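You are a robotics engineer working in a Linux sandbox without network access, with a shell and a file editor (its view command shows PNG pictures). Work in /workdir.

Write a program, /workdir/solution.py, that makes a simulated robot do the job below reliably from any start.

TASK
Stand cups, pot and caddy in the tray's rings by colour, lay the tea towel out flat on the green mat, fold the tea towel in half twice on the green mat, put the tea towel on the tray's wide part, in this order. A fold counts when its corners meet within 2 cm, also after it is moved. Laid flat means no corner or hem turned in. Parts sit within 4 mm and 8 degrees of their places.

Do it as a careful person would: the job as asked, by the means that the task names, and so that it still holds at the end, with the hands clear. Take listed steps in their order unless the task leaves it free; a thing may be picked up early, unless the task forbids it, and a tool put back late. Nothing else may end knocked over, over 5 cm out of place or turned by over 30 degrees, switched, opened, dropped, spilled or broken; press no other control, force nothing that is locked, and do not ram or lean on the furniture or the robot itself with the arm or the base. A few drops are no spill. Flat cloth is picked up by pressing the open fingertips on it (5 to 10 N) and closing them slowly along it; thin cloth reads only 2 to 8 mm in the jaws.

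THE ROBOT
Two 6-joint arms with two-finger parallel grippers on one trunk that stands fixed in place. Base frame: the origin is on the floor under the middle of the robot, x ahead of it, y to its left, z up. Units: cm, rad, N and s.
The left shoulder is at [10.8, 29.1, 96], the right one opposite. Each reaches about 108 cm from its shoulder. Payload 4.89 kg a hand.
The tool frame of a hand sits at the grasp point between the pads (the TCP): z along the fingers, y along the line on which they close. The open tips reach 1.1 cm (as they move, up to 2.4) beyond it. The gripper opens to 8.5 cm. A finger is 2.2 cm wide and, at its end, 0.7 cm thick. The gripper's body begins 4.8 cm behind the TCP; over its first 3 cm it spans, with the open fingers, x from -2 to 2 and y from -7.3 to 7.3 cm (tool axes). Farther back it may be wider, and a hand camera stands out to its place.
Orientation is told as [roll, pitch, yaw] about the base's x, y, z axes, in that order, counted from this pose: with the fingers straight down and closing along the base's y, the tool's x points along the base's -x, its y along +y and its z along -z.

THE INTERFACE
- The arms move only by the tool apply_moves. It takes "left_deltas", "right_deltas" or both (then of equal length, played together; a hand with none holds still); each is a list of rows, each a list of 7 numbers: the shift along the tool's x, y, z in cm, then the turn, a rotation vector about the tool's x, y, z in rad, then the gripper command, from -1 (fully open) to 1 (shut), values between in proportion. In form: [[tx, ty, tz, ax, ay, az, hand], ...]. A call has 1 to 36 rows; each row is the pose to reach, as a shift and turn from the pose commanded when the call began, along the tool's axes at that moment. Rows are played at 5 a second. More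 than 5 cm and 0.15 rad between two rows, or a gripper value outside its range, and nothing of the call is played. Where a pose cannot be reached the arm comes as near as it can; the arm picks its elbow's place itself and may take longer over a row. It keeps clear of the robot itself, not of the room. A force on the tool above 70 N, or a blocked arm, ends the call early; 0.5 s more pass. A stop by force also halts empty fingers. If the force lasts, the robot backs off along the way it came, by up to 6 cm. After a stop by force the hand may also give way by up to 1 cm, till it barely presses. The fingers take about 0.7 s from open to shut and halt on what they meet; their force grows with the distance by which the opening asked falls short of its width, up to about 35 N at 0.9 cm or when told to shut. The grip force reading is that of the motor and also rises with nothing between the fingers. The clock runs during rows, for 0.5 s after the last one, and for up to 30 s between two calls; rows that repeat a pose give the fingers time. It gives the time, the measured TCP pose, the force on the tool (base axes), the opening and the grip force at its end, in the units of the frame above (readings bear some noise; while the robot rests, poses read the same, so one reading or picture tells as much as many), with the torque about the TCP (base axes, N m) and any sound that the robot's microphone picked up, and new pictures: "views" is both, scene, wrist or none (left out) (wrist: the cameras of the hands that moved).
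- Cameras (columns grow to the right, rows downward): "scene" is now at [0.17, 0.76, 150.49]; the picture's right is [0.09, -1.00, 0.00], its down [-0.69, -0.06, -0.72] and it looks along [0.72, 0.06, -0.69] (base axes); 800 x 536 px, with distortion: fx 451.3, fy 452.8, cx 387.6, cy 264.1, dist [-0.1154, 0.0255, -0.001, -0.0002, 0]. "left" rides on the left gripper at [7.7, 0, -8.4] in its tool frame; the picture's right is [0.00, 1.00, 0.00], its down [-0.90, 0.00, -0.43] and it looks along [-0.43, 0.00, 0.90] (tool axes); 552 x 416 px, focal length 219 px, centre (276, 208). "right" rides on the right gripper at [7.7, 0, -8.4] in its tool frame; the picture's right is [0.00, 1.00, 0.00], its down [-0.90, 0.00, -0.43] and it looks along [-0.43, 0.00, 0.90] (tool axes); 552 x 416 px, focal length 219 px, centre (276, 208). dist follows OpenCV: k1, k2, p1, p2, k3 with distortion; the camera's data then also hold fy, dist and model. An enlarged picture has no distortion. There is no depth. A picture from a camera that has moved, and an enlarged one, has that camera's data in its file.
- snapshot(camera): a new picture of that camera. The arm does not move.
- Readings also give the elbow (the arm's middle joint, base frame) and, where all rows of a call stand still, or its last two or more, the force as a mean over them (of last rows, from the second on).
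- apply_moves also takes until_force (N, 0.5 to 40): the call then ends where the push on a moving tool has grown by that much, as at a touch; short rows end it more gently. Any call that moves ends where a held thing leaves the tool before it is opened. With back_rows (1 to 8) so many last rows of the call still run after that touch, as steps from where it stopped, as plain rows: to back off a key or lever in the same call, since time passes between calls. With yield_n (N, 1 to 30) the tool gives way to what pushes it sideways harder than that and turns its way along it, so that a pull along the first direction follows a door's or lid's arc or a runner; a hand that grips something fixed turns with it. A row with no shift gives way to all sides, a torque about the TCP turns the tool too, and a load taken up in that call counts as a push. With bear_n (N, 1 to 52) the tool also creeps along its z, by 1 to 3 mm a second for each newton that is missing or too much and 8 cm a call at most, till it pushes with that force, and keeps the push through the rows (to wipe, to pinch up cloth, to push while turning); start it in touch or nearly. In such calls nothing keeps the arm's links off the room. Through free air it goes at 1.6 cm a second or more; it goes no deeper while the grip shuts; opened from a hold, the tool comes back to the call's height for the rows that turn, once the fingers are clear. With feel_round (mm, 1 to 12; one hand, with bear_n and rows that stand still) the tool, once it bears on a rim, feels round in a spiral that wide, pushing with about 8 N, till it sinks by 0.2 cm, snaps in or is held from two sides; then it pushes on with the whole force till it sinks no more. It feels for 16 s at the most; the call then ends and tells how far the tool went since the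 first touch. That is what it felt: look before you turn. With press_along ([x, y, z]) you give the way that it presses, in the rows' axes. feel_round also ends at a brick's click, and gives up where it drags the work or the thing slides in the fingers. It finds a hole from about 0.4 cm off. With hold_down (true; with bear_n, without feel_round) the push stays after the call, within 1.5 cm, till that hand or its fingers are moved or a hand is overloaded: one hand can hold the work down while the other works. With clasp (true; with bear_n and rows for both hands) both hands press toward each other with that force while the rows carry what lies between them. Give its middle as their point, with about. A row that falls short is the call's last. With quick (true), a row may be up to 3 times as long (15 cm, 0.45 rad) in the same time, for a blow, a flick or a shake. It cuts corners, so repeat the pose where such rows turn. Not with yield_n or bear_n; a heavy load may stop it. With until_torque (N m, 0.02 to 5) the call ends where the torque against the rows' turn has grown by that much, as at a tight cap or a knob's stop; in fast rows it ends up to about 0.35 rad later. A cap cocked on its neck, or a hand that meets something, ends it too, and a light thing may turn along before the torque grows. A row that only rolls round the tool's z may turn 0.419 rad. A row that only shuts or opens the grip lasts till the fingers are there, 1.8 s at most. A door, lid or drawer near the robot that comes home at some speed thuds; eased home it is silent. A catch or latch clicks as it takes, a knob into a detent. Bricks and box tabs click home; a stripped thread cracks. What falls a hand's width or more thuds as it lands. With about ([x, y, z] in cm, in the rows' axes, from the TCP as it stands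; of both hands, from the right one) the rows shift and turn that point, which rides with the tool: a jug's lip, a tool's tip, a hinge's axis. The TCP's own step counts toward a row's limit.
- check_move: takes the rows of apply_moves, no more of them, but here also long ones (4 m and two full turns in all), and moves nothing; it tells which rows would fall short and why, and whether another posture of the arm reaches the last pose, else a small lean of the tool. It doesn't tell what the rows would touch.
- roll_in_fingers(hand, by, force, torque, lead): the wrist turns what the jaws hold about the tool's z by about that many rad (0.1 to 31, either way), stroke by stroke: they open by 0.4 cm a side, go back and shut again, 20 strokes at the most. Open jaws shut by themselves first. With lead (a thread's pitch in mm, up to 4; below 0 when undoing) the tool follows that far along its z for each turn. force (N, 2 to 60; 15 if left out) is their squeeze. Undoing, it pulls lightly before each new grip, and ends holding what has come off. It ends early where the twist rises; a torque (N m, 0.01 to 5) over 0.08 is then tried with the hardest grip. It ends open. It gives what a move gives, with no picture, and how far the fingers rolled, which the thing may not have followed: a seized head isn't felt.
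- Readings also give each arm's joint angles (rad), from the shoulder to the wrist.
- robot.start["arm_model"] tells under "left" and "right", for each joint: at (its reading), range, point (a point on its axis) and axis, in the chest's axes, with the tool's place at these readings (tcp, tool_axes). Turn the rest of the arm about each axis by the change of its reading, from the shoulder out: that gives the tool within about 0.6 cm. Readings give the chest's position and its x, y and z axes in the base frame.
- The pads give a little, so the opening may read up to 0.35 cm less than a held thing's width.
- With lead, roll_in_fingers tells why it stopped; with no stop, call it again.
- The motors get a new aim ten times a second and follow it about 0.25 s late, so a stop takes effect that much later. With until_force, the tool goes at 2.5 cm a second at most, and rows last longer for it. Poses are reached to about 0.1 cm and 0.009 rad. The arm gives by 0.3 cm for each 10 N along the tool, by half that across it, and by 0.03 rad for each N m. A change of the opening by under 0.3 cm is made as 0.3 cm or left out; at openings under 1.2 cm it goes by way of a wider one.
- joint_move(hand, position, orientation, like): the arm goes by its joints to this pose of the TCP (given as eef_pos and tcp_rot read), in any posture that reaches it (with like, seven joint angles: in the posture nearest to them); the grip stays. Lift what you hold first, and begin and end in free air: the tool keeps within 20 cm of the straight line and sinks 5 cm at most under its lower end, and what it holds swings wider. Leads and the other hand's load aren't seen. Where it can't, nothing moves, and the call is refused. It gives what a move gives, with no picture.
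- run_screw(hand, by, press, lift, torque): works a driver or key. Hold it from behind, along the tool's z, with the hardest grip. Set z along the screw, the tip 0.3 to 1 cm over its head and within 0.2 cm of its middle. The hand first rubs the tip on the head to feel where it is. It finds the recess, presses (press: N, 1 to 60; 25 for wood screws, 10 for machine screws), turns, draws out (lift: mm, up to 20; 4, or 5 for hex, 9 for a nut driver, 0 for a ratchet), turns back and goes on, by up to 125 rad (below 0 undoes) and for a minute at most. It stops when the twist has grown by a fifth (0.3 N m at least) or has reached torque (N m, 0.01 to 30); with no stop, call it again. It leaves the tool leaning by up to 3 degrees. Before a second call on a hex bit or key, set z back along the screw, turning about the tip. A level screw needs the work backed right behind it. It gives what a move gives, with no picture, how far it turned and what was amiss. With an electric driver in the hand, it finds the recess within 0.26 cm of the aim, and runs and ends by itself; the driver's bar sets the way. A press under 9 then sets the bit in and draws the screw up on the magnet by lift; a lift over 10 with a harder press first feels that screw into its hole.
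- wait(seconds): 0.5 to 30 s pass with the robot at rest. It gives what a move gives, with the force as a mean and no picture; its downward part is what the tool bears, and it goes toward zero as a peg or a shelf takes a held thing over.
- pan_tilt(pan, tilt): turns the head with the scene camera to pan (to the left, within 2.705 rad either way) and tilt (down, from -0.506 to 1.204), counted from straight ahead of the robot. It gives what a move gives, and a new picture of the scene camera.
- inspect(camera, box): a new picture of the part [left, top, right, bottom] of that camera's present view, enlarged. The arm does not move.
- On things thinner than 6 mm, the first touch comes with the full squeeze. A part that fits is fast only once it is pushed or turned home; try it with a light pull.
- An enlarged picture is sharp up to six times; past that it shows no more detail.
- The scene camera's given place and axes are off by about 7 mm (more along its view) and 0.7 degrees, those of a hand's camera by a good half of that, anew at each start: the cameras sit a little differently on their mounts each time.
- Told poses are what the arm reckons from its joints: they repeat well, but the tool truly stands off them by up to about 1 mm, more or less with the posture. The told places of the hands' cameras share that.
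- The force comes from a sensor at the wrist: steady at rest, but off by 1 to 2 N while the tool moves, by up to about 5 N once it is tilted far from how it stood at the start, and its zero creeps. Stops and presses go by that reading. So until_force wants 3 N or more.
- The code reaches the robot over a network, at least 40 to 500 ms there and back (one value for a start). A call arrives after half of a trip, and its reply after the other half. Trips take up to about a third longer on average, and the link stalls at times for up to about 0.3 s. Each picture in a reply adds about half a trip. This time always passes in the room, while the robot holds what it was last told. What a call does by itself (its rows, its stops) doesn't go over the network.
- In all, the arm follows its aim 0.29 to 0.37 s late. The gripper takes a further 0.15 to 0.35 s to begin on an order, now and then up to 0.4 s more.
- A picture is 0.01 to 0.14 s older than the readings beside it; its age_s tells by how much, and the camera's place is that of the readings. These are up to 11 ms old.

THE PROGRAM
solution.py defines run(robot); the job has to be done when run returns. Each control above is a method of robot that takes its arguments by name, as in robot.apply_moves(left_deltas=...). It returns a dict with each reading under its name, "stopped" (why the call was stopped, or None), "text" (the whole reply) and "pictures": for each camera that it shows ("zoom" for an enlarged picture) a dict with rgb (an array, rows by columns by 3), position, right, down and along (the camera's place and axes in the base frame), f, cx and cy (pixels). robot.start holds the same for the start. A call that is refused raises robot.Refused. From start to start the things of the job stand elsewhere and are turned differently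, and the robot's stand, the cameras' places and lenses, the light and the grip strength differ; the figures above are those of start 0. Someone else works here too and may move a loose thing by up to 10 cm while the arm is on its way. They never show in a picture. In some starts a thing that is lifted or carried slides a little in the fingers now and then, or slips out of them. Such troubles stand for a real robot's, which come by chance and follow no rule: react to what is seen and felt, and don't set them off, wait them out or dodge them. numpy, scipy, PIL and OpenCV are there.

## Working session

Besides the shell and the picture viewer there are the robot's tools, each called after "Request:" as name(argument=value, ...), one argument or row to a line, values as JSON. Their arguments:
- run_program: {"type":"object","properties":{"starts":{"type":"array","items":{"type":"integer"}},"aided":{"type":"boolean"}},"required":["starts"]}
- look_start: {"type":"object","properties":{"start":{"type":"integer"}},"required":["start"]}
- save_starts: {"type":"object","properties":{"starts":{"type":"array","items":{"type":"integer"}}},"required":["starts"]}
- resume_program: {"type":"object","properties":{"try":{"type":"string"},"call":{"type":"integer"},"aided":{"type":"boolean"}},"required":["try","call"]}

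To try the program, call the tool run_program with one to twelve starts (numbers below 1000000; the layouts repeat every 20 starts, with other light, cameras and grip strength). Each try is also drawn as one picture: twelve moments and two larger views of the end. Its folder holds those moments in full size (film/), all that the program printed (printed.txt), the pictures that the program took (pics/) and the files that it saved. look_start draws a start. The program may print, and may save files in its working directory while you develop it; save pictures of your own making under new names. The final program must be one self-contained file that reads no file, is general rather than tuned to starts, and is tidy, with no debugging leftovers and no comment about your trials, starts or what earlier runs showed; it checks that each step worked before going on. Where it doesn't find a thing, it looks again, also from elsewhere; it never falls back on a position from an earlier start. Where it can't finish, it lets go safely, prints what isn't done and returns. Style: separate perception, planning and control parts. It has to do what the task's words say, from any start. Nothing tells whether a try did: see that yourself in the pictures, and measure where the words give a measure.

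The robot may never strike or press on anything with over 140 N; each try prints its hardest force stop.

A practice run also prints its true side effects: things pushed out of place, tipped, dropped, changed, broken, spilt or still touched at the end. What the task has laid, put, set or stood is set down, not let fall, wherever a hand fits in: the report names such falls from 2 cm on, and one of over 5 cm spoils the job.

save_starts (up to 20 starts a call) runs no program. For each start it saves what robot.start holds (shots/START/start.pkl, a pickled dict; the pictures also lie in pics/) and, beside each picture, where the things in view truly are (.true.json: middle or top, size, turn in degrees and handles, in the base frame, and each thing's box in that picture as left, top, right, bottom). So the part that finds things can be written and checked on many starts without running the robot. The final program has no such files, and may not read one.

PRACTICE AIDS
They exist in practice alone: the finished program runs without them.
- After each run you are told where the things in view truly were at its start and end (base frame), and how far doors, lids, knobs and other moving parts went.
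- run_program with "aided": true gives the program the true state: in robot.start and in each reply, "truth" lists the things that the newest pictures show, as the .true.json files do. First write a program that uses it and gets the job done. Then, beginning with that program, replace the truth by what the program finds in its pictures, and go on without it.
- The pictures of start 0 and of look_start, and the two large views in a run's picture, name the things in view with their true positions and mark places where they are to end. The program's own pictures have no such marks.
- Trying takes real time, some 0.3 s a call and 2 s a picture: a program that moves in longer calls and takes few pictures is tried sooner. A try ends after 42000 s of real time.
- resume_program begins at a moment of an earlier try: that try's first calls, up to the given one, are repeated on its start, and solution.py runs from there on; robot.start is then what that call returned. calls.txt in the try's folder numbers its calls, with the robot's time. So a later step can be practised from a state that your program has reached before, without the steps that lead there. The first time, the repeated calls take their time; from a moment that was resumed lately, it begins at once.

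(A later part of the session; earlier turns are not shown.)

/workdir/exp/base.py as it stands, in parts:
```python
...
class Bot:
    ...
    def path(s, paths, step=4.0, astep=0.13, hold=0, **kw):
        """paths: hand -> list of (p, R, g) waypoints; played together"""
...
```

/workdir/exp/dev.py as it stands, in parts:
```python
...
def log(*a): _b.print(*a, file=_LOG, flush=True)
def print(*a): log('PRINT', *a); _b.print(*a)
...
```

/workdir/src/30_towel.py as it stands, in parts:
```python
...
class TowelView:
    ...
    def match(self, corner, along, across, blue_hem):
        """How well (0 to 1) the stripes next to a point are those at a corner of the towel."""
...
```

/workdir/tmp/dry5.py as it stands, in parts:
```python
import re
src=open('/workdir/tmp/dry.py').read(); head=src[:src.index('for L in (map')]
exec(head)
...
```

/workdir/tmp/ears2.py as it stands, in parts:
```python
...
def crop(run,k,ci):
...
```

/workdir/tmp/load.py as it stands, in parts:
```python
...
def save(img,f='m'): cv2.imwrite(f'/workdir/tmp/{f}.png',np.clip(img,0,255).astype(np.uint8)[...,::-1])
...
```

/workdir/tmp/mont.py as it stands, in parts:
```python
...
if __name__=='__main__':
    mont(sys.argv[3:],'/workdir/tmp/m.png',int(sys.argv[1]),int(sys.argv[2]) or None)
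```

Request:
run_program(
  starts=[22,24,26,29,35,47,51,53,56,23,37,32],
  aided=true,
)

```text
start 22: the program ran to its end; ended at 2252 s after 940 calls; force stops 0; side effects: none; picture: runs/026_start22/film.png
truly, at the start (base frame, cm): tea tray middle [94.6, 36.7, 73.0], turned -1.0 degrees; small tea cup middle [65.4, 13.2, 74.6], turned 105.0 degrees; small tea cup middle [90.3, 16.1, 74.6], turned -85.0 degrees; sugar pot middle [59.0, 22.5, 74.8], turned 96.0 degrees; tea caddy middle [74.7, 17.9, 74.8], turned -87.0 degrees; tea towel middle [71.5, 35.4, 74.0], its own corners [[70.4, 47.9, 72.1], [65.5, 40.0, 72.1], [78.4, 23.5, 72.1], [79.6, 26.5, 72.1]], 21% lying open; green mat top [84.0, -15.2, 72.0], turned -90.0 degrees; tray's wide part top [98.3, 36.6, 72.6], turned -1.0 degrees; microfibre cloth middle [65.1, 82.9, 74.3], its own corners [[47.4, 98.7, 74.3], [49.5, 66.4, 74.3], [81.8, 67.8, 74.4], [79.7, 100.0, 74.3]], 100% lying open
truly, at the end (base frame, cm): tea tray middle [94.6, 36.7, 73.0], turned -1.0 degrees; small tea cup middle [84.3, 26.6, 75.2], turned 103.0 degrees; small tea cup middle [84.4, 33.4, 75.2], turned -80.0 degrees; sugar pot middle [84.5, 40.3, 75.4], turned 97.0 degrees; tea caddy middle [84.7, 47.0, 75.4], turned -90.0 degrees; tea towel middle [76.2, -21.1, 72.2], its own corners [[90.0, 1.2, 72.2], [60.6, -0.4, 72.1], [62.9, -43.7, 72.1], [87.9, -37.3, 72.1]], 98% lying open; green mat top [84.0, -15.2, 72.0], turned -90.0 degrees; tray's wide part top [98.3, 36.6, 72.6], turned -1.0 degrees; folded yellow t-shirt middle [68.8, -61.4, 75.1], turned 1.0 degrees; folded yellow t-shirt middle [68.5, -61.6, 73.0], turned -1.0 degrees; microfibre cloth middle [65.1, 82.9, 74.3],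 its own corners [[47.4, 98.7, 74.3], [49.5, 66.4, 74.3], [81.8, 67.8, 74.4], [79.7, 100.0, 74.3]], 100% lying open
truly, parts that move: window handle turns from 0 (shut) to 90 (open) degrees: 0 at the start, 0 to 0 on the way, 0 at the end
Beginning anew with the towel: the fingers did not catch the towel.
Looking again: the fingers did not catch the towel.
Looking again: the left arm fell short of a pose.
Looking again: the left arm fell short of a pose.
Beginning anew with the towel: the folded towel's corners do not meet.
Looking again: the left arm fell short of a pose.
Done.

start 24: the program ran to its end; ended at 2297 s after 935 calls; force stops 0; side effects: none; picture: runs/026_start24/film.png
truly, at the start (base frame, cm): tea tray middle [97.4, 35.9, 73.0], turned 99.0 degrees; small tea cup middle [72.5, 15.6, 74.6], turned -98.0 degrees; small tea cup middle [93.8, 13.4, 74.6], turned -34.0 degrees; sugar pot middle [64.0, 17.7, 74.8], turned -11.0 degrees; tea caddy middle [82.2, 13.4, 74.8], turned -108.0 degrees; tea towel middle [71.1, 36.2, 73.9], its own corners [[69.7, 48.0, 72.1], [64.6, 40.0, 72.1], [78.0, 22.4, 72.1], [80.3, 28.3, 72.1]], 22% lying open; green mat top [89.0, -15.2, 72.0], turned -90.0 degrees; tray's wide part top [96.8, 39.6, 72.6], turned 99.0 degrees
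truly, at the end (base frame, cm): tea tray middle [97.4, 35.9, 73.0], turned 99.0 degrees; small tea cup middle [102.5, 26.6, 75.3], turned -102.0 degrees; small tea cup middle [109.1, 27.5, 75.3], turned -43.0 degrees; sugar pot middle [95.8, 25.3, 75.4], turned -10.0 degrees; tea caddy middle [89.1, 24.3, 75.4], turned -107.0 degrees; tea towel middle [81.8, -15.8, 72.3], its own corners [[67.3, 5.9, 72.1], [92.6, 2.4, 72.1], [94.1, -37.5, 72.1], [68.2, -37.1, 72.1]], 94% lying open; green mat top [89.0, -15.2, 72.0], turned -90.0 degrees; tray's wide part top [96.8, 39.6, 72.6], turned 99.0 degrees; folded yellow t-shirt middle [73.8, -61.4, 75.1], turned 1.0 degrees; folded yellow t-shirt middle [73.5, -61.6, 73.0], turned -1.0 degrees; microfibre cloth middle [70.1, 82.9, 74.3], its own corners [[52.4, 98.7, 74.3], [54.5, 66.4, 74.3], [86.8, 67.8, 74.4], [84.7, 100.0, 74.3]], 100% lying open
truly, parts that move: window handle turns from 0 (shut) to 90 (open) degrees: 0 at the start, 0 to 0 on the way, 0 at the end
Looking again: the cup is not between the fingers.
Beginning anew with the towel: the left arm fell short of a pose.
Looking again: the fingers did not catch the towel.
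Beginning anew with the towel: the left arm fell short of a pose.
Looking again: the towel offers no two corners to slide it by.
Looking again: the fingers did not catch the towel.
Looking again: stopped in row 17 (right hand): the held thing left the tool; the commanded pose is now the measured one.
Done.

start 26: the program ran to its end; ended at 1509 s after 542 calls; force stops 0; side effects: none; picture: runs/026_start26/film.png
truly, at the start (base frame, cm): tea tray middle [92.4, 31.1, 73.0], turned 1.0 degrees; small tea cup middle [70.0, 8.7, 74.6], turned -1.0 degrees; small tea cup middle [93.9, 9.4, 74.6], turned 107.0 degrees; sugar pot middle [60.5, 14.8, 74.8], turned -98.0 degrees; tea caddy middle [82.8, 8.3, 74.8], turned 103.0 degrees; tea towel middle [63.6, 31.8, 74.1], its own corners [[62.6, 43.2, 72.1], [58.3, 35.9, 72.1], [71.6, 18.7, 72.1], [59.8, 24.8, 74.5]], 20% lying open; green mat top [84.0, -20.2, 72.0], turned -90.0 degrees; tray's wide part top [96.1, 31.2, 72.6], turned 1.0 degrees
truly, at the end (base frame, cm): tea tray middle [92.4, 31.1, 73.0], turned 1.0 degrees; small tea cup middle [82.3, 20.8, 75.2], turned 1.0 degrees; small tea cup middle [82.3, 27.5, 75.2], turned 107.0 degrees; sugar pot middle [82.1, 34.4, 75.4], turned -100.0 degrees; tea caddy middle [82.1, 41.0, 75.4], turned 103.0 degrees; tea towel middle [95.6, 30.9, 73.2], its own corners [[102.9, 21.3, 73.2], [100.3, 19.9, 72.9], [102.6, 19.6, 72.8], [102.8, 21.6, 73.0]], 26% lying open; green mat top [84.0, -20.2, 72.0], turned -90.0 degrees; tray's wide part top [96.1, 31.2, 72.6], turned 1.0 degrees; microfibre cloth middle [65.1, 77.9, 74.3], its own corners [[47.4, 93.7, 74.3], [49.5, 61.4, 74.3], [81.8, 62.8, 74.4], [79.7, 95.0, 74.3]],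 100% lying open; folded yellow t-shirt middle [68.8, -66.4, 75.1], turned 1.0 degrees; folded yellow t-shirt middle [68.5, -66.6, 73.0], turned -1.0 degrees
truly, parts that move: window handle turns from 0 (shut) to 90 (open) degrees: 0 at the start, 0 to 0 on the way, 0 at the end
Looking again: the cup is not between the fingers.
Beginning anew with the towel: the folded towel's corners do not meet.
Looking again: the towel slipped out of the fingers.
Looking again: the left arm fell short of a pose.
Looking again: the left arm fell short of a pose.
Looking again: the left arm fell short of a pose.
Looking again: the towel slipped out of the fingers.
Done.

start 29: the program ran to its end; ended at 261 s after 124 calls; force stops 0; side effects: none; picture: runs/026_start29/film.png
truly, at the start (base frame, cm): tea tray middle [94.0, 41.1, 73.0], turned 3.0 degrees; small tea cup middle [68.6, 22.0, 74.6], turned -72.0 degrees; small tea cup middle [93.5, 18.1, 74.6], turned -96.0 degrees; sugar pot middle [60.3, 10.0, 74.8], turned -10.0 degrees; tea caddy middle [83.6, 20.4, 74.8], turned -89.0 degrees; tea towel middle [69.6, 41.0, 73.9], its own corners [[70.2, 53.2, 72.3], [64.8, 45.5, 72.1], [73.7, 26.6, 72.1], [63.7, 36.0, 72.8]], 18% lying open; green mat top [84.0, -10.2, 72.0], turned -90.0 degrees; tray's wide part top [97.7, 41.3, 72.6], turned 3.0 degrees
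truly, at the end (base frame, cm): tea tray middle [94.0, 41.1, 73.0], turned 3.0 degrees; small tea cup middle [69.4, 28.1, 74.7], turned -60.0 degrees; small tea cup middle [84.3, 30.3, 75.2], turned -99.0 degrees; sugar pot middle [60.3, 10.0, 74.8], turned -10.0 degrees; tea caddy middle [83.6, 20.4, 74.8], turned -89.0 degrees; tea towel middle [69.6, 41.0, 73.9], its own corners [[70.2, 53.2, 72.3], [64.8, 45.5, 72.1], [73.5, 26.2, 72.1], [63.6, 36.0, 73.3]], 19% lying open; green mat top [84.0, -10.2, 72.0], turned -90.0 degrees; tray's wide part top [97.7, 41.3, 72.6], turned 3.0 degrees; folded yellow t-shirt middle [68.8, -56.4, 75.1], turned 1.0 degrees; folded yellow t-shirt middle [68.5, -56.6, 73.0], turned -1.0 degrees; microfibre cloth middle [65.1, 87.9, 74.3], its own corners [[47.4, 103.7, 74.3], [49.5, 71.4, 74.3], [81.8, 72.8, 74.4], [79.7, 105.0, 74.3]], 100% lying open
Looking again: stopped in row 6 (left hand): the held thing left the tool; the commanded pose is now the measured one.
Looking again: the cup is not between the fingers.
Looking again: stopped in row 6 (left hand): the held thing left the tool; the commanded pose is now the measured one.
Looking again: no cup was found within reach.
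Looking again: no cup was found within reach.
Looking again: no cup was found within reach.
Looking again: no cup was found within reach.
Looking again: no cup was found within reach.
Looking again: no cup was found within reach.
Looking again: no cup was found within reach.
Stopped: not all of the cups, pot and caddy could be stood in their rings. Not done: stand cups, pot and caddy in their rings; spread the towel, fold it twice and put it on the tray; make sure that cups, pot and caddy still stand in their rings.

start 35: the program crashed; ended at 1754 s after 656 calls; force stops 0; side effects: tea towel is still touched; picture: runs/026_start35/film.png
truly, at the start (base frame, cm): tea tray middle [91.6, 26.4, 73.0], turned 3.0 degrees; small tea cup middle [70.6, 5.5, 74.6], turned -68.0 degrees; small tea cup middle [89.1, 4.9, 74.6], turned -69.0 degrees; sugar pot middle [60.0, 4.1, 74.8], turned -88.0 degrees; tea caddy middle [81.2, 6.3, 74.8], turned -90.0 degrees; tea towel middle [66.7, 28.5, 74.0], its own corners [[68.6, 39.7, 72.1], [62.7, 33.1, 72.1], [71.3, 13.9, 72.1], [61.3, 25.7, 74.1]], 20% lying open; green mat top [84.0, -25.2, 72.0], turned -90.0 degrees; tray's wide part top [95.4, 26.6, 72.6], turned 3.0 degrees
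truly, at the end (base frame, cm): tea tray middle [91.6, 26.4, 73.0], turned 3.0 degrees; small tea cup middle [81.6, 22.6, 75.2], turned -64.0 degrees; small tea cup middle [82.0, 15.7, 75.2], turned -69.0 degrees; sugar pot middle [81.3, 29.4, 75.4], turned -87.0 degrees; tea caddy middle [81.1, 36.1, 75.4], turned -89.0 degrees; tea towel middle [70.7, -25.3, 72.4], its own corners [[82.7, -2.7, 72.2], [63.3, -6.6, 73.4], [60.8, -47.6, 73.4], [86.0, -45.7, 72.1]], 81% lying open; green mat top [84.0, -25.2, 72.0], turned -90.0 degrees; tray's wide part top [95.4, 26.6, 72.6], turned 3.0 degrees; folded yellow t-shirt middle [68.8, -71.4, 75.1], turned 1.0 degrees; folded yellow t-shirt middle [68.5, -71.6, 73.0], turned -1.0 degrees; shirt basket middle [91.7, -71.7, 74.7], turned -90.0 degrees; yellow t-shirt middle [92.2, -72.8, 75.8], its own corners (two of the hem, then the upper outer ends) [[90.0, -75.8, 72.5], [91.0, -70.0, 72.5], [89.0, -63.4, 72.5], [96.6, -77.8, 72.5]], the middle of its top edge [92.7, -69.3, 78.4], 17% lying open
truly, parts that move: window handle turns from 0 (shut) to 90 (open) degrees: 0 at the start, 0 to 0 on the way, 0 at the end
Looking again: the cup is not between the fingers.
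Beginning anew with the towel: the folded towel's corners do not meet.
Looking again: stopped in row 4 (left hand): the held thing left the tool; the commanded pose is now the measured one.
Looking again: the left arm fell short of a pose.
Beginning anew with the towel: the folded towel's corners do not meet.
Beginning anew with the towel: the folded towel's corners do not meet.
Looking again: the fingers did not catch the towel.
Looking again: stopped in row 10 (left hand): the held thing left the tool; the commanded pose is now the measured one.
Looking again: the fingers did not catch the towel.
DEV-EXC RuntimeError: dev time cap

start 47: the program crashed; ended at 1897 s after 649 calls; force stops 0; side effects: tea towel is still touched; picture: runs/026_start47/film.png
truly, at the start (base frame, cm): tea tray middle [95.1, 30.9, 73.0], turned 3.0 degrees; small tea cup middle [71.5, 10.8, 74.6], turned -109.0 degrees; small tea cup middle [87.7, 10.7, 74.6], turned -105.0 degrees; sugar pot middle [62.3, 9.0, 74.8], turned -134.0 degrees; tea caddy middle [80.0, 8.0, 74.8], turned -83.0 degrees; tea towel middle [69.0, 34.4, 74.1], its own corners [[70.3, 47.2, 72.1], [64.3, 40.7, 72.1], [72.5, 20.5, 72.1], [73.5, 25.8, 72.1]], 21% lying open; green mat top [84.0, -20.2, 72.0], turned -90.0 degrees; tray's wide part top [98.8, 31.1, 72.6], turned 3.0 degrees
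truly, at the end (base frame, cm): tea tray middle [95.1, 30.9, 73.0], turned 3.0 degrees; small tea cup middle [85.5, 20.1, 75.2], turned -109.0 degrees; small tea cup middle [85.1, 27.0, 75.2], turned -132.0 degrees; sugar pot middle [84.7, 33.8, 75.4], turned -134.0 degrees; tea caddy middle [84.4, 40.5, 75.4], turned -83.0 degrees; tea towel middle [73.6, -20.0, 73.1], its own corners [[72.7, -10.3, 72.1], [65.6, -0.2, 74.8], [72.7, -21.3, 72.2], [84.2, -40.2, 73.9]], 50% lying open; green mat top [84.0, -20.2, 72.0], turned -90.0 degrees; tray's wide part top [98.8, 31.1, 72.6], turned 3.0 degrees; shirt basket middle [91.7, -66.7, 74.7], turned -90.0 degrees; folded yellow t-shirt middle [68.8, -66.4, 75.1], turned 1.0 degrees; yellow t-shirt middle [92.2, -67.8, 75.8], its own corners (two of the hem, then the upper outer ends) [[90.0, -70.8, 72.5], [91.0, -65.0, 72.5], [89.0, -58.4, 72.5], [96.6, -72.8, 72.5]], the middle of its top edge [92.7, -64.3, 78.4], 17% lying open; folded yellow t-shirt middle [68.5, -66.6, 73.0], turned -1.0 degrees
Looking again: stopped in row 5 (left hand): the held thing left the tool; the commanded pose is now the measured one.
Beginning anew with the towel: the folded towel's corners do not meet.
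Beginning anew with the towel: the folded towel's corners do not meet.
Looking again: the fingers did not catch the towel.
Beginning anew with the towel: the folded towel's corners do not meet.
Looking again: the fingers did not catch the towel.
DEV-EXC RuntimeError: dev time cap

start 51: the program ran to its end; ended at 2386 s after 960 calls; force stops 0; side effects: none; picture: runs/026_start51/film.png
truly, at the start (base frame, cm): tea tray middle [92.0, 37.3, 73.0], turned 4.0 degrees; small tea cup middle [66.8, 13.4, 74.6], turned -167.0 degrees; small tea cup middle [84.0, 16.7, 74.6], turned -153.0 degrees; sugar pot middle [54.8, 21.5, 74.8], turned -93.0 degrees; tea caddy middle [74.4, 13.0, 74.8], turned -94.0 degrees; tea towel middle [62.6, 38.7, 74.2], its own corners [[66.4, 49.4, 72.1], [59.5, 45.0, 72.1], [64.0, 23.4, 73.6], [61.5, 36.6, 77.8]], 19% lying open; green mat top [79.0, -15.2, 72.0], turned -90.0 degrees; tray's wide part top [95.7, 37.5, 72.6], turned 4.0 degrees
truly, at the end (base frame, cm): tea tray middle [92.0, 37.3, 73.0], turned 4.0 degrees; small tea cup middle [82.6, 26.3, 75.2], turned -166.0 degrees; small tea cup middle [82.1, 33.2, 75.2], turned -156.0 degrees; sugar pot middle [81.6, 40.2, 75.4], turned -112.0 degrees; tea caddy middle [81.3, 46.7, 75.4], turned -95.0 degrees; tea towel middle [72.6, -16.8, 72.2], its own corners [[60.0, -39.4, 72.1], [81.3, -31.4, 72.2], [86.0, 5.6, 72.1], [57.2, 3.3, 72.6]], 93% lying open; green mat top [79.0, -15.2, 72.0], turned -90.0 degrees; tray's wide part top [95.7, 37.5, 72.6], turned 4.0 degrees; folded yellow t-shirt middle [63.8, -61.4, 75.1], turned 1.0 degrees; folded yellow t-shirt middle [63.5, -61.6, 73.0], turned -1.0 degrees; microfibre cloth middle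 [60.1, 82.9, 74.3], its own corners [[42.4, 98.7, 74.3], [44.5, 66.4, 74.3], [76.8, 67.8, 74.4], [74.7, 100.0, 74.3]], 100% lying open
Looking again: the cup is no longer where it was.
Beginning anew with the towel: the folded towel's corners do not meet.
Looking again: stopped in row 5 (left hand): the held thing left the tool; the commanded pose is now the measured one.
Beginning anew with the towel: the folded towel's corners do not meet.
Done.

start 53: the program ran to its end; ended at 1776 s after 681 calls; force stops 0; side effects: none; picture: runs/026_start53/film.png
truly, at the start (base frame, cm): tea tray middle [92.2, 35.3, 73.0], turned -3.0 degrees; small tea cup middle [68.4, 17.4, 74.6], turned -155.0 degrees; small tea cup middle [87.7, 14.7, 74.6], turned -93.0 degrees; sugar pot middle [58.3, 22.1, 74.8], turned -144.0 degrees; tea caddy middle [77.4, 15.3, 74.8], turned -88.0 degrees; tea towel middle [67.8, 36.7, 73.8], its own corners [[66.5, 49.4, 72.2], [62.0, 41.7, 72.1], [73.2, 22.4, 72.1], [63.9, 30.4, 74.0]], 19% lying open; green mat top [84.0, -15.2, 72.0], turned -90.0 degrees; tray's wide part top [95.9, 35.1, 72.6], turned -3.0 degrees
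truly, at the end (base frame, cm): tea tray middle [92.2, 35.3, 73.0], turned -3.0 degrees; small tea cup middle [81.9, 32.3, 75.2], turned -155.0 degrees; small tea cup middle [81.5, 25.6, 75.2], turned -91.0 degrees; sugar pot middle [82.2, 39.0, 75.4], turned -144.0 degrees; tea caddy middle [82.6, 46.0, 75.4], turned -88.0 degrees; tea towel middle [95.5, 32.0, 73.3], its own corners [[101.9, 23.4, 73.7], [94.2, 19.2, 73.5], [91.4, 17.6, 73.2], [99.1, 24.8, 75.1]], 31% lying open; green mat top [84.0, -15.2, 72.0], turned -90.0 degrees; tray's wide part top [95.9, 35.1, 72.6], turned -3.0 degrees; folded yellow t-shirt middle [68.8, -61.4, 75.1], turned 1.0 degrees; folded yellow t-shirt middle [68.5, -61.6, 73.0], turned -1.0 degrees; microfibre cloth middle [65.1, 82.9, 74.3], its own corners [[47.4, 98.7, 74.3], [49.5, 66.4, 74.3], [81.8, 67.8, 74.4], [79.7, 100.0, 74.3]], 100% lying open
Looking again: the cup is no longer where it was.
Beginning anew with the towel: the folded towel's corners do not meet.
Beginning anew with the towel: the folded towel's corners do not meet.
Looking again: the left arm fell short of a pose.
Looking again: the left arm fell short of a pose.
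Looking again: the towel slipped out of the fingers.
Beginning anew with the towel: the folded towel's corners do not meet.
Beginning anew with the towel: the folded towel's corners do not meet.
Done.

start 56: the program ran to its end; ended at 3216 s after 1477 calls; force stops 0; side effects: none; picture: runs/026_start56/film.png
truly, at the start (base frame, cm): tea tray middle [92.2, 36.1, 73.0], turned 80.0 degrees; small tea cup middle [66.0, 15.0, 74.6], turned -86.0 degrees; small tea cup middle [85.1, 14.3, 74.6], turned -77.0 degrees; sugar pot middle [55.5, 21.1, 74.8], turned -95.0 degrees; tea caddy middle [73.2, 14.1, 74.8], turned -92.0 degrees; tea towel middle [59.2, 38.7, 73.8], its own corners [[56.5, 51.0, 72.2], [52.1, 44.8, 72.1], [67.0, 25.7, 72.7], [67.3, 27.8, 72.2]], 25% lying open; green mat top [79.0, -15.2, 72.0], turned -90.0 degrees; tray's wide part top [92.9, 39.8, 72.6], turned 80.0 degrees
truly, at the end (base frame, cm): tea tray middle [92.2, 36.1, 73.0], turned 80.0 degrees; small tea cup middle [100.3, 24.4, 75.2], turned -85.0 degrees; small tea cup middle [93.7, 25.6, 75.2], turned -77.0 degrees; sugar pot middle [87.1, 26.7, 75.4], turned -95.0 degrees; tea caddy middle [80.4, 28.0, 75.4], turned -92.0 degrees; tea towel middle [93.5, -36.2, 74.1], its own corners [[87.6, -35.7, 74.6], [91.3, -35.0, 72.4], [100.2, -34.4, 72.1], [101.9, -29.9, 72.3]], 18% lying open; green mat top [79.0, -15.2, 72.0], turned -90.0 degrees; tray's wide part top [92.9, 39.8, 72.6], turned 80.0 degrees; folded yellow t-shirt middle [63.8, -61.4, 75.1], turned 1.0 degrees; folded yellow t-shirt middle [63.5, -61.6, 73.0], turned -1.0 degrees; microfibre cloth middle [60.1, 82.9, 74.3], its own corners [[42.4, 98.7, 74.3], [44.5, 66.4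, 74.3], [76.8, 67.8, 74.4], [74.7, 100.0, 74.3]], 100% lying open
 found.
Looking again: the towel was not found.
Looking again: the towel was not found.
Looking again: the towel was not found.
Looking again: the towel was not found.
Looking again: the towel was not found.
Looking again: the towel was not found.
Looking again: the towel was not found.
Looking again: the towel was not found.
Looking again: the towel was not found.
Looking again: the towel was not found.
Looking again: the towel was not found.
Looking again: the towel was not found.
Looking again: the towel was not found.
Looking again: the towel was not found.
Looking again: the towel was not found.
Looking again: the towel was not found.
Looking again: the towel was not found.
Looking again: the towel was not found.
Looking again: the towel was not found.
Looking again: the towel was not found.
Looking again: the towel was not found.
Looking again: the towel was not found.
Looking again: the towel was not found.
Looking again: the towel was not found.
Looking again: the towel was not found.
Looking again: the towel was not found.
Looking again: the towel was not found.
Looking again: the towel was not found.
Looking again: the towel was not found.
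Looking again: the towel was not found.
Looking again: the towel was not found.
Looking again: the towel was not found.
Looking again: the towel was not found.
Looking again: the towel was not found.
Looking again: the towel was not found.
Looking again: the towel was not found.
Looking again: the towel was not found.
Looking again: the towel was not found.
Looking again: the towel was not found.
Looking again: the towel was not found.
Looking again: the towel was not found.
Looking again: the towel was not found.
Looking again: the towel was not found.
Looking again: the towel was not found.
Looking again: the towel was not found.
Looking again: the towel was not found.
Looking again: the towel was not found.
Looking again: the towel was not found.
Looking again: the towel was not found.
Looking again: the towel was not found.
Looking again: the towel was not found.
Looking again: the towel was not found.
Looking again: the towel was not found.
Looking again: the towel was not found.
Looking again: the towel was not found.
Looking again: the towel was not found.
Looking again: the towel was not found.
Looking again: the towel was not found.
Looking again: the towel was not found.
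Looking again: the towel was not found.
Looking again: the towel was not found.
Looking again: no cup was found within reach.
Done.

start 23: the program crashed; ended at 1821 s after 653 calls; force stops 0; side effects: tea towel is still touched; picture: runs/026_start23/film.png
truly, at the start (base frame, cm): tea tray middle [90.5, 37.1, 73.0], turned 92.0 degrees; small tea cup middle [60.5, 14.2, 74.6], turned -172.0 degrees; small tea cup middle [93.8, 12.9, 74.6], turned 128.0 degrees; sugar pot middle [55.6, 24.3, 74.8], turned 93.0 degrees; tea caddy middle [71.9, 14.7, 74.8], turned -165.0 degrees; tea towel middle [59.7, 38.3, 74.0], its own corners [[57.7, 50.1, 72.1], [54.4, 41.3, 72.1], [66.4, 24.8, 72.3], [54.9, 34.2, 73.0]], 19% lying open; green mat top [79.0, -15.2, 72.0], turned -90.0 degrees; tray's wide part top [90.3, 40.8, 72.6], turned 92.0 degrees
truly, at the end (base frame, cm): tea tray middle [90.5, 37.1, 73.0], turned 92.0 degrees; small tea cup middle [101.0, 27.4, 75.2], turned -172.0 degrees; small tea cup middle [94.3, 27.1, 75.2], turned 128.0 degrees; sugar pot middle [87.4, 26.9, 75.4], turned 93.0 degrees; tea caddy middle [80.7, 26.6, 75.4], turned -165.0 degrees; tea towel middle [63.6, -17.3, 72.8], its own corners [[76.0, -3.8, 75.2], [63.5, -0.9, 72.5], [68.5, -35.7, 72.6], [59.6, -32.1, 74.5]], 37% lying open; green mat top [79.0, -15.2, 72.0], turned -90.0 degrees; tray's wide part top [90.3, 40.8, 72.6], turned 92.0 degrees; folded yellow t-shirt middle [63.8, -61.4, 75.1], turned 1.0 degrees; folded yellow t-shirt middle [63.5, -61.6, 73.0], turned -1.0 degrees; shirt basket middle [86.7, -61.7, 74.7], turned -90.0 degrees; yellow t-shirt middle [87.2, -62.8, 75.8], its own corners (two of the hem, then the upper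 outer ends) [[85.0, -65.8, 72.5], [86.0, -60.0, 72.5], [84.0, -53.4, 72.5], [91.6, -67.8, 72.5]], the middle of its top edge [87.7, -59.3, 78.4], 17% lying open
truly, parts that move: window handle turns from 0 (shut) to 90 (open) degrees: 0 at the start, 0 to 0 on the way, 0 at the end
Beginning anew with the towel: the folded towel's corners do not meet.
Looking again: the left arm fell short of a pose.
Looking again: the left arm fell short of a pose.
Beginning anew with the towel: the folded towel's corners do not meet.
Looking again: stopped in row 21 (left hand): the held thing left the tool; the commanded pose is now the measured one.
Beginning anew with the towel: the folded towel's corners do not meet.
DEV-EXC RuntimeError: dev time cap

start 37: the program ran to its end; ended at 1802 s after 632 calls; force stops 0; side effects: none; picture: runs/026_start37/film.png
truly, at the start (base frame, cm): tea tray middle [95.8, 24.4, 73.0], turned -92.0 degrees; small tea cup middle [70.5, 5.3, 74.6], turned -90.0 degrees; small tea cup middle [90.5, 3.4, 74.6], turned -65.0 degrees; sugar pot middle [62.7, 5.6, 74.8], turned -92.0 degrees; tea caddy middle [81.2, 3.5, 74.8], turned 44.0 degrees; tea towel middle [63.9, 26.6, 74.1], its own corners [[61.7, 40.2, 72.1], [57.3, 31.6, 72.1], [70.2, 13.3, 72.2], [72.6, 16.9, 72.1]], 24% lying open; green mat top [84.0, -25.2, 72.0], turned -90.0 degrees; tray's wide part top [95.7, 20.7, 72.6], turned -92.0 degrees
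truly, at the end (base frame, cm): tea tray middle [95.9, 24.4, 73.0], turned -92.0 degrees; small tea cup middle [92.7, 34.6, 75.2], turned -90.0 degrees; small tea cup middle [85.9, 34.8, 75.2], turned -65.0 degrees; sugar pot middle [99.5, 34.5, 75.4], turned -93.0 degrees; tea caddy middle [106.4, 34.2, 75.4], turned 35.0 degrees; tea towel middle [95.6, 20.3, 73.7], its own corners [[87.5, 11.9, 72.8], [86.7, 12.6, 73.0], [86.8, 12.6, 74.0], [85.7, 14.0, 72.7]], 22% lying open; green mat top [84.0, -25.2, 72.0], turned -90.0 degrees; tray's wide part top [95.7, 20.7, 72.6], turned -92.0 degrees; microfibre cloth middle [65.1, 72.9, 74.3], its own corners [[47.4, 88.7, 74.3], [49.5, 56.4, 74.3], [81.8, 57.8, 74.4], [79.7, 90.0, 74.3]], 100% lying open; folded yellow t-shirt middle [68.8, -71.4, 75.1], turned 1.0 degrees; folded yellow t-shirt middle [68.5, -71.6, 73.0], turned -1.0 degrees
truly, parts that move: window handle turns from 0 (shut) to 90 (open) degrees: 0 at the start, 0 to 0 on the way, 0 at the end
Beginning anew with the towel: the folded towel's corners do not meet.
Looking again: stopped in row 14 (left hand): the held thing left the tool; the commanded pose is now the measured one.
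Looking again: the towel slipped out of the fingers.
Looking again: stopped in row 4 (left hand): the held thing left the tool; the commanded pose is now the measured one.
Beginning anew with the towel: the folded towel's corners do not meet.
Beginning anew with the towel: the folded towel's corners do not meet.
Beginning anew with the towel: the folded towel's corners do not meet.
Done.

start 32: the program crashed; ended at 1968 s after 703 calls; force stops 0; side effects: none; picture: runs/026_start32/film.png
truly, at the start (base frame, cm): tea tray middle [92.1, 35.1, 73.0], turned -174.0 degrees; small tea cup middle [71.8, 16.8, 74.6], turned -85.0 degrees; small tea cup middle [93.1, 14.6, 74.6], turned 79.0 degrees; sugar pot middle [61.6, 15.9, 74.8], turned -38.0 degrees; tea caddy middle [79.7, 14.8, 74.8], turned -91.0 degrees; tea towel middle [64.2, 35.3, 74.0], its own corners [[63.6, 48.1, 72.2], [58.5, 40.0, 72.1], [68.4, 21.0, 72.1], [63.8, 31.2, 76.1]], 19% lying open; green mat top [84.0, -15.2, 72.0], turned -90.0 degrees; tray's wide part top [88.4, 34.7, 72.6], turned -174.0 degrees
truly, at the end (base frame, cm): tea tray middle [92.1, 35.1, 73.0], turned -174.0 degrees; small tea cup middle [101.7, 39.5, 75.2], turned -85.0 degrees; small tea cup middle [101.0, 46.5, 75.2], turned 73.0 degrees; sugar pot middle [102.4, 32.8, 75.4], turned -38.0 degrees; tea caddy middle [103.3, 26.0, 75.4], turned -91.0 degrees; tea towel middle [71.2, -15.7, 72.2], its own corners [[58.0, -37.6, 72.1], [81.9, -32.6, 72.5], [85.4, 6.3, 72.1], [56.8, 5.0, 73.0]], 96% lying open; green mat top [84.0, -15.2, 72.0], turned -90.0 degrees; tray's wide part top [88.4, 34.7, 72.6], turned -174.0 degrees
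truly, parts that move: window handle turns from 0 (shut) to 90 (open) degrees: 0 at the start, 0 to 0 on the way, 0 at the end
Looking again: the pot is no longer where it was.
Beginning anew with the towel: the folded towel's corners do not meet.
Looking again: the fingers did not catch the towel.
Looking again: the fingers did not catch the towel.
Beginning anew with the towel: the folded towel's corners do not meet.
Looking again: the fingers did not catch the towel.
DEV-EXC RuntimeError: dev time cap
```

```bash
cd /workdir; cat > tmp/ear_res.py <<'E'
import sys,re,glob
for f in sorted(glob.glob(f'/workdir/runs/{sys.argv[1]}_start*/log.txt')):
    L=open(f).read().split('\n'); name=f.split('/')[-2][9:]; pend=None; top=''
    for l in L:
        m=re.search(r'> look_at_mat (top\d+)',l)
        if m: top=m[1]
        if l.startswith('EAR'):
            if pend: print(pend,'-> ?')
            m=re.match(r'EAR (\d) try (\d) (\w+) (\S+) d (\S+) .* true z (\S+) tip err along/across (.*)',l); k=int(m[1])
            pend=f"{name} {top} c{m[1]} {m[3]} {m[4]} d{m[5]} z{m[6]} e{re.sub(' +',' ',m[7])}"
        elif pend and l.startswith('   depths'):
            d=re.search(r'\[(.*?)\]',l)[1].split(); print(pend,'->',d[k],top); pend=None
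        elif pend and ('STAGE open_further' in l): print(pend,'-> relay'); pend=None
E
python3 tmp/ear_res.py 026 > tmp/o.txt; wc -l tmp/o.txt; head -70 tmp/o.txt
```

```text
134 tmp/o.txt
22 top37 c1 rub 0.25 d2.45 z72.1 e[-0.37 0.35] -> 2.58 top40
22 top40 c1 rub 0.55 d2.58 z72.1 e[-0.25 0.4 ] -> 2.51 top43
22 top43 c1 rub -0.05 d2.51 z72.1 e[-0.36 0.38] -> 2.54 top46
22 top46 c1 rub 0.85 d2.54 z72.1 e[-0.38 0.42] -> 2.74 top47
22 top47 c3 rub 0.25 d1.17 z72.1 e[0.19 0.66] -> 1.32 top48
22 top48 c2 rub 0.25 d0.70 z72.1 e[ 0.65 -0.04] -> 0.97 top49
22 top49 c2 rub 0.55 d0.97 z72.1 e[0.96 0.02] -> 1.28 top50
22 top50 c2 rub -0.05 d1.28 z72.1 e[1.22 0.02] -> 0.36 top53
22 top53 c3 rub 0.55 d1.30 z72.1 e[0.4 0.53] -> 1.84 top54
22 top54 c3 rub -0.05 d1.84 z72.1 e[ 0.94 -0.06] -> 1.39 top57
22 top57 c3 strip 0 d1.39 z72.1 e[ 0.4 -0.18] -> 0.61 top59
22 top65 c0 rub 0.25 d0.72 z72.1 e[1.07 0.17] -> 0.77 top66
22 top66 c0 rub 0.55 d0.77 z72.1 e[ 1.08 -0.04] -> 0.76 top67
22 top67 c0 rub -0.05 d0.76 z72.1 e[ 0.97 -0.13] -> 0.77 top68
22 top68 c0 strip 0 d0.77 z72.1 e[ 1.01 -0.22] -> 0.61 top70
22 top70 c1 rub 0.25 d2.56 z72.1 e[-0.34 0.5 ] -> 2.85 top71
22 top71 c0 strip 0 d0.73 z72.1 e[ 1.02 -0.16] -> 0.59 top73
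22 top73 c1 rub 0.55 d2.59 z72.1 e[-0.45 0.56] -> 2.91 top74
22 top74 c1 rub -0.05 d2.91 z72.1 e[-0.1 0.24] -> 2.57 top77
22 top77 c1 rub 0.85 d2.57 z72.1 e[-0.42 0.6 ] -> 2.77 top78
22 top83 c1 rub 0.25 d2.97 z72.1 e[0.09 0.37] -> 2.91 top84
22 top84 c1 rub 0.55 d2.91 z72.1 e[-0.14 0.49] -> 2.57 top87
22 top87 c1 rub -0.05 d2.57 z72.1 e[-0.46 0.66] -> 2.68 top88
22 top88 c1 rub 0.85 d2.68 z72.1 e[-0.28 0.57] -> 2.62 top90
22 top95 c1 rub 0.25 d2.52 z72.1 e[-0.35 0.85] -> 2.91 top97
22 top97 c0 rub 0.25 d0.98 z72.1 e[2.53 0.74] -> 1.49 top98
22 top98 c0 rub 0.55 d1.49 z72.1 e[2.25 0.11] -> 1.4 top99
22 top99 c0 rub -0.05 d1.40 z72.1 e[ 1.94 -0.32] -> 1.83 top100
23 top7 c1 rub 0.25 d1.54 z72.1 e[-0.72 -0.36] -> 2. top8
23 top8 c1 rub 0.55 d2.00 z72.1 e[-0.34 -0.31] -> 2.21 top9
23 top9 c1 rub -0.05 d2.21 z72.1 e[-0.1 -0.77] -> 1.81 top11
23 top11 c1 rub 0.85 d1.81 z72.1 e[-0.6 -0.45] -> 1.99 top13
23 top27 c1 plough 0 d2.14 z75.4 e[-0.83 -1.02] -> -0.28 top30
23 top30 c3 strip 0 d1.44 z72.1 e[0.35 0.1 ] -> 0.4 top32
23 top43 c0 plough 0 d2.27 z72.6 e[ 0.46 -0.05] -> 1.41 top44
23 top44 c0 scoop 0.6 d1.41 z73.9 e[ 0.35 -0.32] -> 1.23 top45
23 top45 c0 scoop 0.3 d1.23 z74.2 e[ 0.43 -0.47] -> 1.23 top46
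23 top46 c0 scoop 1.0 d1.23 z74.2 e[ 0.42 -0.48] -> 1.47 top47
24 top20 c0 scoop 0.6 d1.03 z73.0 e[ 0.33 -0.2 ] -> 0.41 top21
24 top38 c2 rub 0.25 d2.74 z72.1 e[ 1.76 -0.76] -> 2.59 top41
24 top41 c2 rub 0.55 d2.59 z72.1 e[ 1.47 -0.96] -> 2.7 top42
24 top42 c2 rub -0.05 d2.70 z72.1 e[ 1.6 -1.1] -> 2.97 top44
24 top44 c2 rub 0.85 d2.97 z72.1 e[ 1.7 -0.87] -> 3.17 top46
24 top49 c1 rub 0.25 d0.74 z72.1 e[ 0.79 -0.23] -> 0.96 top50
24 top50 c1 rub 0.55 d0.96 z72.1 e[ 1.14 -0.22] -> 1.08 top51
24 top51 c1 rub -0.05 d1.08 z72.1 e[ 1.24 -0.26] -> 1.25 top52
24 top52 c1 rub 0.85 d1.25 z72.1 e[ 1.33 -0.44] -> 1.42 top53
24 top53 c2 rub 0.25 d3.14 z72.1 e[ 2.07 -0.49] -> 3.08 top54
24 top54 c2 rub 0.55 d3.08 z72.1 e[1.92 0.85] -> 3.15 top56
24 top56 c2 rub -0.05 d3.15 z72.1 e[ 1.96 -0.34] -> relay
24 top61 c2 rub 0.25 d2.67 z72.1 e[ 1.08 -1.15] -> 2.6 top63
24 top63 c2 rub 0.55 d2.60 z72.1 e[ 0.8 -1.73] -> 3.14 top65
24 top65 c2 rub -0.05 d3.14 z72.1 e[ 1.92 -0.78] -> 3.22 top66
24 top66 c2 rub 0.85 d3.22 z72.1 e[ 1.75 -0.16] -> 3.14 top68
24 top79 c2 rub 0.25 d3.28 z72.1 e[ 1.79 -1.01] -> 3.35 top80
24 top80 c2 rub 0.55 d3.35 z72.1 e[1.92 0.26] -> 3.34 top81
24 top81 c2 rub -0.05 d3.34 z72.1 e[1.8 0.11] -> 3.21 top83
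24 top83 c2 rub 0.85 d3.21 z72.1 e[ 1.82 -0.55] -> 3.4 top84
24 top84 c1 rub 0.25 d0.77 z72.1 e[ 0.77 -0.24] -> 1.74 top85
24 top85 c1 rub 0.55 d1.74 z72.1 e[ 1.76 -0.54] -> 1.33 top86
24 top86 c1 rub -0.05 d1.33 z72.1 e[ 1.46 -0.37] -> 1.59 top87
24 top87 c1 rub 0.85 d1.59 z72.1 e[ 1.6 -0.46] -> 0.94 top90
24 top92 c1 rub 0.25 d0.85 z72.1 e[ 1.06 -0.52] -> 1.71 top93
24 top93 c1 rub 0.55 d1.71 z72.1 e[ 1.82 -0.68] -> 1.75 top94
32 top30 c3 strip 0 d3.18 z72.3 e[-0.13 -0.24] -> 0.34 top32
32 top49 c1 scoop 0.6 d2.15 z72.4 e[-1.08 1.15] -> 2.34 top50
32 top50 c1 rub 0.55 d2.34 z72.2 e[-1.16 0.75] -> 3.2 top51
32 top51 c1 scoop 0.3 d3.20 z72.5 e[ 0.14 -0.54] -> relay
32 top56 c1 scoop 0.6 d2.64 z72.4 e[-0.26 0.27] -> 2.57 top57
32 top57 c1 plough 0 d2.57 z72.4 e[-0.33 0.53] -> 2.61 top58
```

```bash
cd /workdir; for f in runs/026_start*/log.txt; do echo "== $f $(grep -E 'END real' $f)"; grep -h -E "^(PACKET|TRAY|TOWVAR|LAG)" $f | sed -e 's/\[\[.*\]\] //; s/  */ /g' | cut -c1-90; done
```

```text
== runs/026_start22/log.txt END real 6531
LAG before [0.2 1. ] after [0. 1.3] w [0.32, 0.48]
PACKET SPREAD [3.3 1.3 0.7 4.1 1.8 3. ]
TOWVAR long 6.75
TRAY SPREAD [1.3 1.3 0.6 2.8 1.8 1.5] [98.43 36.69] [0.02 1. ]
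LAG before [0.6 1. ] after [1.3 1.2] w [0.53, 0.48]
PACKET SPREAD [1.8 0.8 1.2 0.4 2. 0.7]
TOWVAR long 6.75
TRAY SPREAD [2. 1.8 1.3 1.2 2.8 0.8] [98.43 36.69] [0.02 1. ]
== runs/026_start23/log.txt 
LAG before [ 0.1 -3.3] after [ 0.1 -3.3] w [0.53, 0.55]
PACKET SPREAD [3.6 2.3 1.1 4.3 3.4 3.5]
TOWVAR long 6.75
TRAY SPREAD [4.8 2.9 4.1 4.3 6.9 3.5] [90.45 40.66] [1. 0.03]
LAG before [0.3 2.9] after [0.4 2.7] w [0.44, 0.44]
LAG before [0. 1.6] after [-1.3 2.1] w [0.4, 0.53]
LAG before [-1.3 2. ] after [-1.6 2.2] w [0.99, 0.73]
LAG before [-1.5 2.1] after [-1.5 2.1] w [0.4, 0.48]
PACKET SPREAD [6. 2.4 1.9 5.5 2.5 7.3]
TOWVAR long 6.75
TRAY SPREAD [1.3 1.7 1.4 2.5 1.7 2.7] [90.45 40.66] [1. 0.03]
== runs/026_start24/log.txt END real 6533
LAG before [-0.1 0.4] after [-0.2 0.5] w [0.53, 0.35]
PACKET SPREAD [1.4 1.1 0.4 2.4 1.4 1.8]
TOWVAR long 8.4
TRAY SPREAD [6.9 8.2 0.9 0.5 7.3 7.7] [96.58 39.63] [0.99 0.17]
== runs/026_start26/log.txt END real 5704
LAG before [0.3 0.9] after [-0.6 1.8] w [0.36, 0.45]
PACKET SPREAD [1. 0.1 2.2 2.7 2.1 2.8]
TOWVAR straddle 5.0
TRAY SPREAD [17.9 13.6 2.4 3.3 15.8 15.8] [96.02 31.12] [-0.02 1. ]
LAG before [0.1 0.6] after [-1. 1.1] w [0.48, 0.45]
LAG before [-1.1 1.2] after [-1.2 0.9] w [0.53, 0.36]
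PACKET SPREAD [0.8 0.6 2.4 2.5 1.8 3. ]
TOWVAR straddle 8.0
TRAY SPREAD [0.5 0.4 2.4 2.6 2.1 2.9] [96.02 31.12] [-0.02 1. ]
LAG before [0.2 0.5] after [-0.7 1.2] w [0.39, 0.45]
LAG before [-0.8 1.1] after [-0.9 0.2] w [0.45, 0.45]
PACKET SPREAD [2.3 1.6 1.2 2.4 0.4 2.6]
TOWVAR long 6.75
TRAY SPREAD [3. 2. 0.3 2.3 1.7 3. ] [96.02 31.12] [-0.02 1. ]
== runs/026_start29/log.txt END real 332
== runs/026_start32/log.txt 
LAG before [-0.1 -0.3] after [-0.1 -1.7] w [0.43, 0.72]
LAG before [-0.1 -1.7] after [-0.2 -1.9] w [0.52, 0.41]
LAG before [ 0. -0.2] after [ 0.1 -0.8] w [0.49, 0.49]
PACKET SPREAD [1.3 2.1 0.9 1.7 3. 0.5]
TOWVAR straddle 8.0
TRAY SPREAD [1.4 2. 1.1 1.6 3. 0.4] [88.2 34.72] [-0.11 0.99]
LAG before [-1.9 0.8] after [-2.2 0.2] w [0.43, 0.61]
== runs/026_start35/log.txt 
LAG before [-0.2 -0.5] after [ 0. -1.6] w [0.48, 0.48]
LAG before [-0.1 -1.6] after [-0.3 -1.8] w [0.63, 0.99]
LAG before [-0.2 -1.7] after [-0.3 -1.7] w [0.48, 1.08]
LAG before [0.1 0.8] after [0.1 0.8] w [0.48, 0.48]
PACKET SPREAD [1.1 1.1 0.9 2.7 2. 1.7]
TOWVAR long 5.2
TRAY SPREAD [9. 8.6 0.8 2. 8.1 9.6] [95.44 26.59] [-0.04 1. ]
LAG before [0.3 1.5] after [-0.6 2. ] w [0.48, 0.45]
LAG before [-0.5 2. ] after [-1.3 1.8] w [0.39, 0.45]
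PACKET SPREAD [2.6 0.9 2.2 3.9 1.6 4.1]
TOWVAR long 8.4
TRAY SPREAD [1.9 1.4 1.6 2.2 1.6 3.2] [95.44 26.59] [-0.04 1. ]
== runs/026_start37/log.txt END real 6352
LAG before [ 0.3 -0.6] after [ 0.1 -0.7] w [0.39, 0.47]
LAG before [-0.6 0.1] after [-1.5 1.2] w [0.51, 0.47]
LAG before [-1.1 1.2] after [-1.5 1.6] w [0.39, 0.47]
PACKET SPREAD [1.7 4.2 5.3 2. 1.1 5.8]
TOWVAR long 5.2
TRAY SPREAD [1.6 1.2 2. 1.8 1.6 2.9] [95.8 20.52] [ 1. -0.03]
LAG before [0.5 0.9] after [-0.1 1. ] w [0.51, 1.01]
LAG before [-0.2 1.1] after [-0.1 1. ] w [0.43, 0.62]
LAG before [-0.7 -0.4] after [-0.9 -0.1] w [0.39, 0.39]
PACKET SPREAD [0.4 1.3 2.3 0.9 1. 2.1]
TOWVAR long 8.4
TRAY SPREAD [1.1 1.8 2.8 0.1 1. 1.7] [95.8 20.52] [ 1. -0.03]
== runs/026_start47/log.txt 
LAG before [0.5 1.8] after [1. 1.5] w [0.48, 0.48]
LAG before [-1. 0.] after [-1.1 0.1] w [0.44, 0.68]
PACKET SPREAD [0.8 3.1 3.4 1.3 0.9 2.7]
TOWVAR straddle 8.0
TRAY SPREAD [0.4 1.7 2.1 0.7 0.4 2.1] [98.66 31.25] [-0.06 1. ]
LAG before [-0.2 0.5] after [-0.3 0.6] w [0.4, 0.64]
PACKET SPREAD [1.4 0.9 0.7 1.2 0.2 1.4]
TOWVAR straddle 5.0
TRAY SPREAD [12. 6.7 4.3 1.9 11. 7.8] [98.66 31.25] [-0.06 1. ]
== runs/026_start51/log.txt END real 6574
LAG before [-0.1 -2.4] after [ 0. -2.3] w [0.4, 0.47]
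LAG before [-0.2 -1.2] after [-0.3 -1.2] w [0.43, 0.58]
== runs/026_start53/log.txt END real 6155
LAG before [ 0. -0.3] after [ 0.1 -0.5] w [0.44, 0.4]
LAG before [0.3 0.7] after [-0.9 1.4] w [0.48, 0.4]
LAG before [-0.9 1.3] after [-0.9 1. ] w [0.36, 0.4]
PACKET SPREAD [3.3 0.8 2.2 4.2 2.7 4.4]
TOWVAR long 8.4
TRAY SPREAD [0.6 0.4 2. 2.9 2.3 2.5] [95.84 35.14] [0.05 1. ]
LAG before [2.2 1.8] after [2.6 2.2] w [0.44, 0.4]
PACKET SPREAD [2.8 4.2 2.7 4. 2.4 0.5]
TOWVAR long 5.2
TRAY SPREAD [2.3 4.1 3. 3.8 1.6 3.3] [95.84 35.14] [0.05 1. ]
LAG before [1.6 1.7] after [2.1 1.1] w [0.52, 0.44]
PACKET SPREAD [2.4 1.1 2.7 3. 3.3 1.9]
TOWVAR straddle 5.0
TRAY SPREAD [ 8.8 10.5 3.1 3.2 12. 7.4] [95.84 35.14] [0.05 1. ]
== runs/026_start56/log.txt END real 4920
LAG before [ 0.1 -0.9] after [ 0. -0.9] w [0.67, 0.48]
```

```bash
cd /workdir
tail -64 tmp/o.txt | grep -v " rub " ; cat > tmp/pk.py <<'E'
import sys,re,glob
sys.path.insert(0,'/workdir/tmp'); from mont import *
tag=sys.argv[2]; files=[]
for f in sorted(glob.glob(f'/workdir/runs/{sys.argv[1]}_start*/log.txt')):
    top=None
    for l in open(f):
        m=re.search(r'> look_at_\w+ (top)(\d+)',l)
        if m: top=f.replace('log.txt',f'top{int(m[2]):02d}.png')
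        if l.startswith(tag): files.append(top)
ims=[]
import numpy as np
from scipy import ndimage
W=Image.new('RGB',(7*215,((len(files)+6)//7)*160)); d=ImageDraw.Draw(W)
for k,f in enumerate(files):
    im=Image.open(f).convert('RGB'); a=np.array(im).astype(int); b=(a[...,2]>a[...,1]*1.25+5)&(a[...,2]>a[...,0]*1.4); b[:20]=0
    r,c=np.median(np.nonzero(b),axis=1).astype(int); W.paste(im.crop((c-105,r-78,c+105,r+78)),(k%7*215,k//7*160)); d.text((k%7*215+2,k//7*160+1),f.split('start')[1][:-4],fill=(255,255,0),stroke_width=1,stroke_fill=(0,0,0))
W.save('/workdir/tmp/m.png')
E
python3 tmp/pk.py 026 PACKET
```

```text
32 top58 c1 scoop 0.3 d2.61 z72.4 e[-0.33 0.1 ] -> 2.57 top59
32 top60 c0 scoop 0.6 d0.84 z72.7 e[ 1.23 -0.08] -> 0.59 top61
32 top61 c3 scoop 0.6 d1.10 z72.8 e[0.48 0.63] -> 1.02 top62
32 top62 c3 plough 0 d1.02 z72.7 e[0.31 0.51] -> 0.25 top64
35 top36 c0 scoop 0.6 d1.00 z73.3 e[-0.06 -0.06] -> 0.52 top37
37 top16 c0 scoop 0.6 d2.93 z73.5 e[-0.08 -0.38] -> 1.92 top17
37 top17 c0 plough 0 d1.92 z75.0 e[ 1.18 -0.58] -> relay
37 top23 c0 scoop 0.6 d3.04 z75.2 e[1.42 0.09] -> 0.26 top24
37 top36 c2 scoop 0.6 d1.41 z72.7 e[ 0.95 -0.16] -> 1.37 top37
37 top39 c2 scoop 1.0 d1.49 z72.4 e[ 1.26 -0.16] -> 1.54 top40
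37 top40 c0 scoop 0.6 d0.71 z73.2 e[ 0.66 -0.18] -> 0.4 top41
47 top10 c3 strip 0 d1.17 z72.1 e[-0.03 -0.15] -> 0.4 top12
47 top20 c3 scoop 0.6 d1.24 z73.7 e[-0.34 -0.27] -> 0.8 top21
47 top21 c2 scoop 0.6 d0.79 z73.1 e[ 0.41 -0.58] -> 0.29 top22
47 top22 c3 plough 0 d0.87 z74.1 e[-0.02 -0.01] -> 0.67 top24
47 top24 c0 scoop 0.6 d0.73 z73.7 e[ 0.28 -0.22] -> 0.57 top25
47 top25 c3 scoop 0.3 d0.71 z74.0 e[-0.02 -0.02] -> 0.57 top26
51 top42 c1 plough 0 d3.56 z72.4 e[0.12 0.93] -> relay
51 top47 c1 plough 0 d3.21 z72.9 e[1.15 1.05] -> relay
51 top52 c1 plough 0 d2.96 z72.6 e[1.36 0.72] -> 3.11 top53
51 top53 c1 scoop 0.6 d3.11 z72.6 e[1.6 0.33] -> 3.13 top54
51 top54 c1 scoop 0.3 d3.13 z72.6 e[1.56 0.57] -> 3.13 top55
51 top55 c1 scoop 1.0 d3.13 z72.6 e[1.5 0.43] -> 3.22 top56
51 top56 c0 plough 0 d0.88 z72.4 e[1.48 0.32] -> relay
51 top61 c1 plough 0 d2.98 z72.6 e[1.48 0.22] -> 3.28 top62
51 top62 c0 plough 0 d0.72 z72.9 e[1.59 0.2 ] -> relay
51 top67 c1 plough 0 d3.10 z72.9 e[1.04 0.77] -> relay
51 top72 c1 plough 0 d2.98 z72.6 e[0.12 0.93] -> 3.39 top73
51 top102 c0 strip 0 d1.98 z72.1 e[ 1.91 -0.68] -> 0.81 top104
51 top104 c0 strip 0 d0.81 z72.1 e[0.85 0.05] -> 0.74 top106
53 top30 c0 scoop 0.6 d0.88 z73.0 e[ 0.26 -0.82] -> 0.32 top31
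53 top52 c1 scoop 0.6 d0.82 z73.4 e[-0.57 -0.02] -> 0.13 top53
53 top53 c3 strip 0 d1.19 z72.1 e[0.34 0.54] -> 0.56 top55
```

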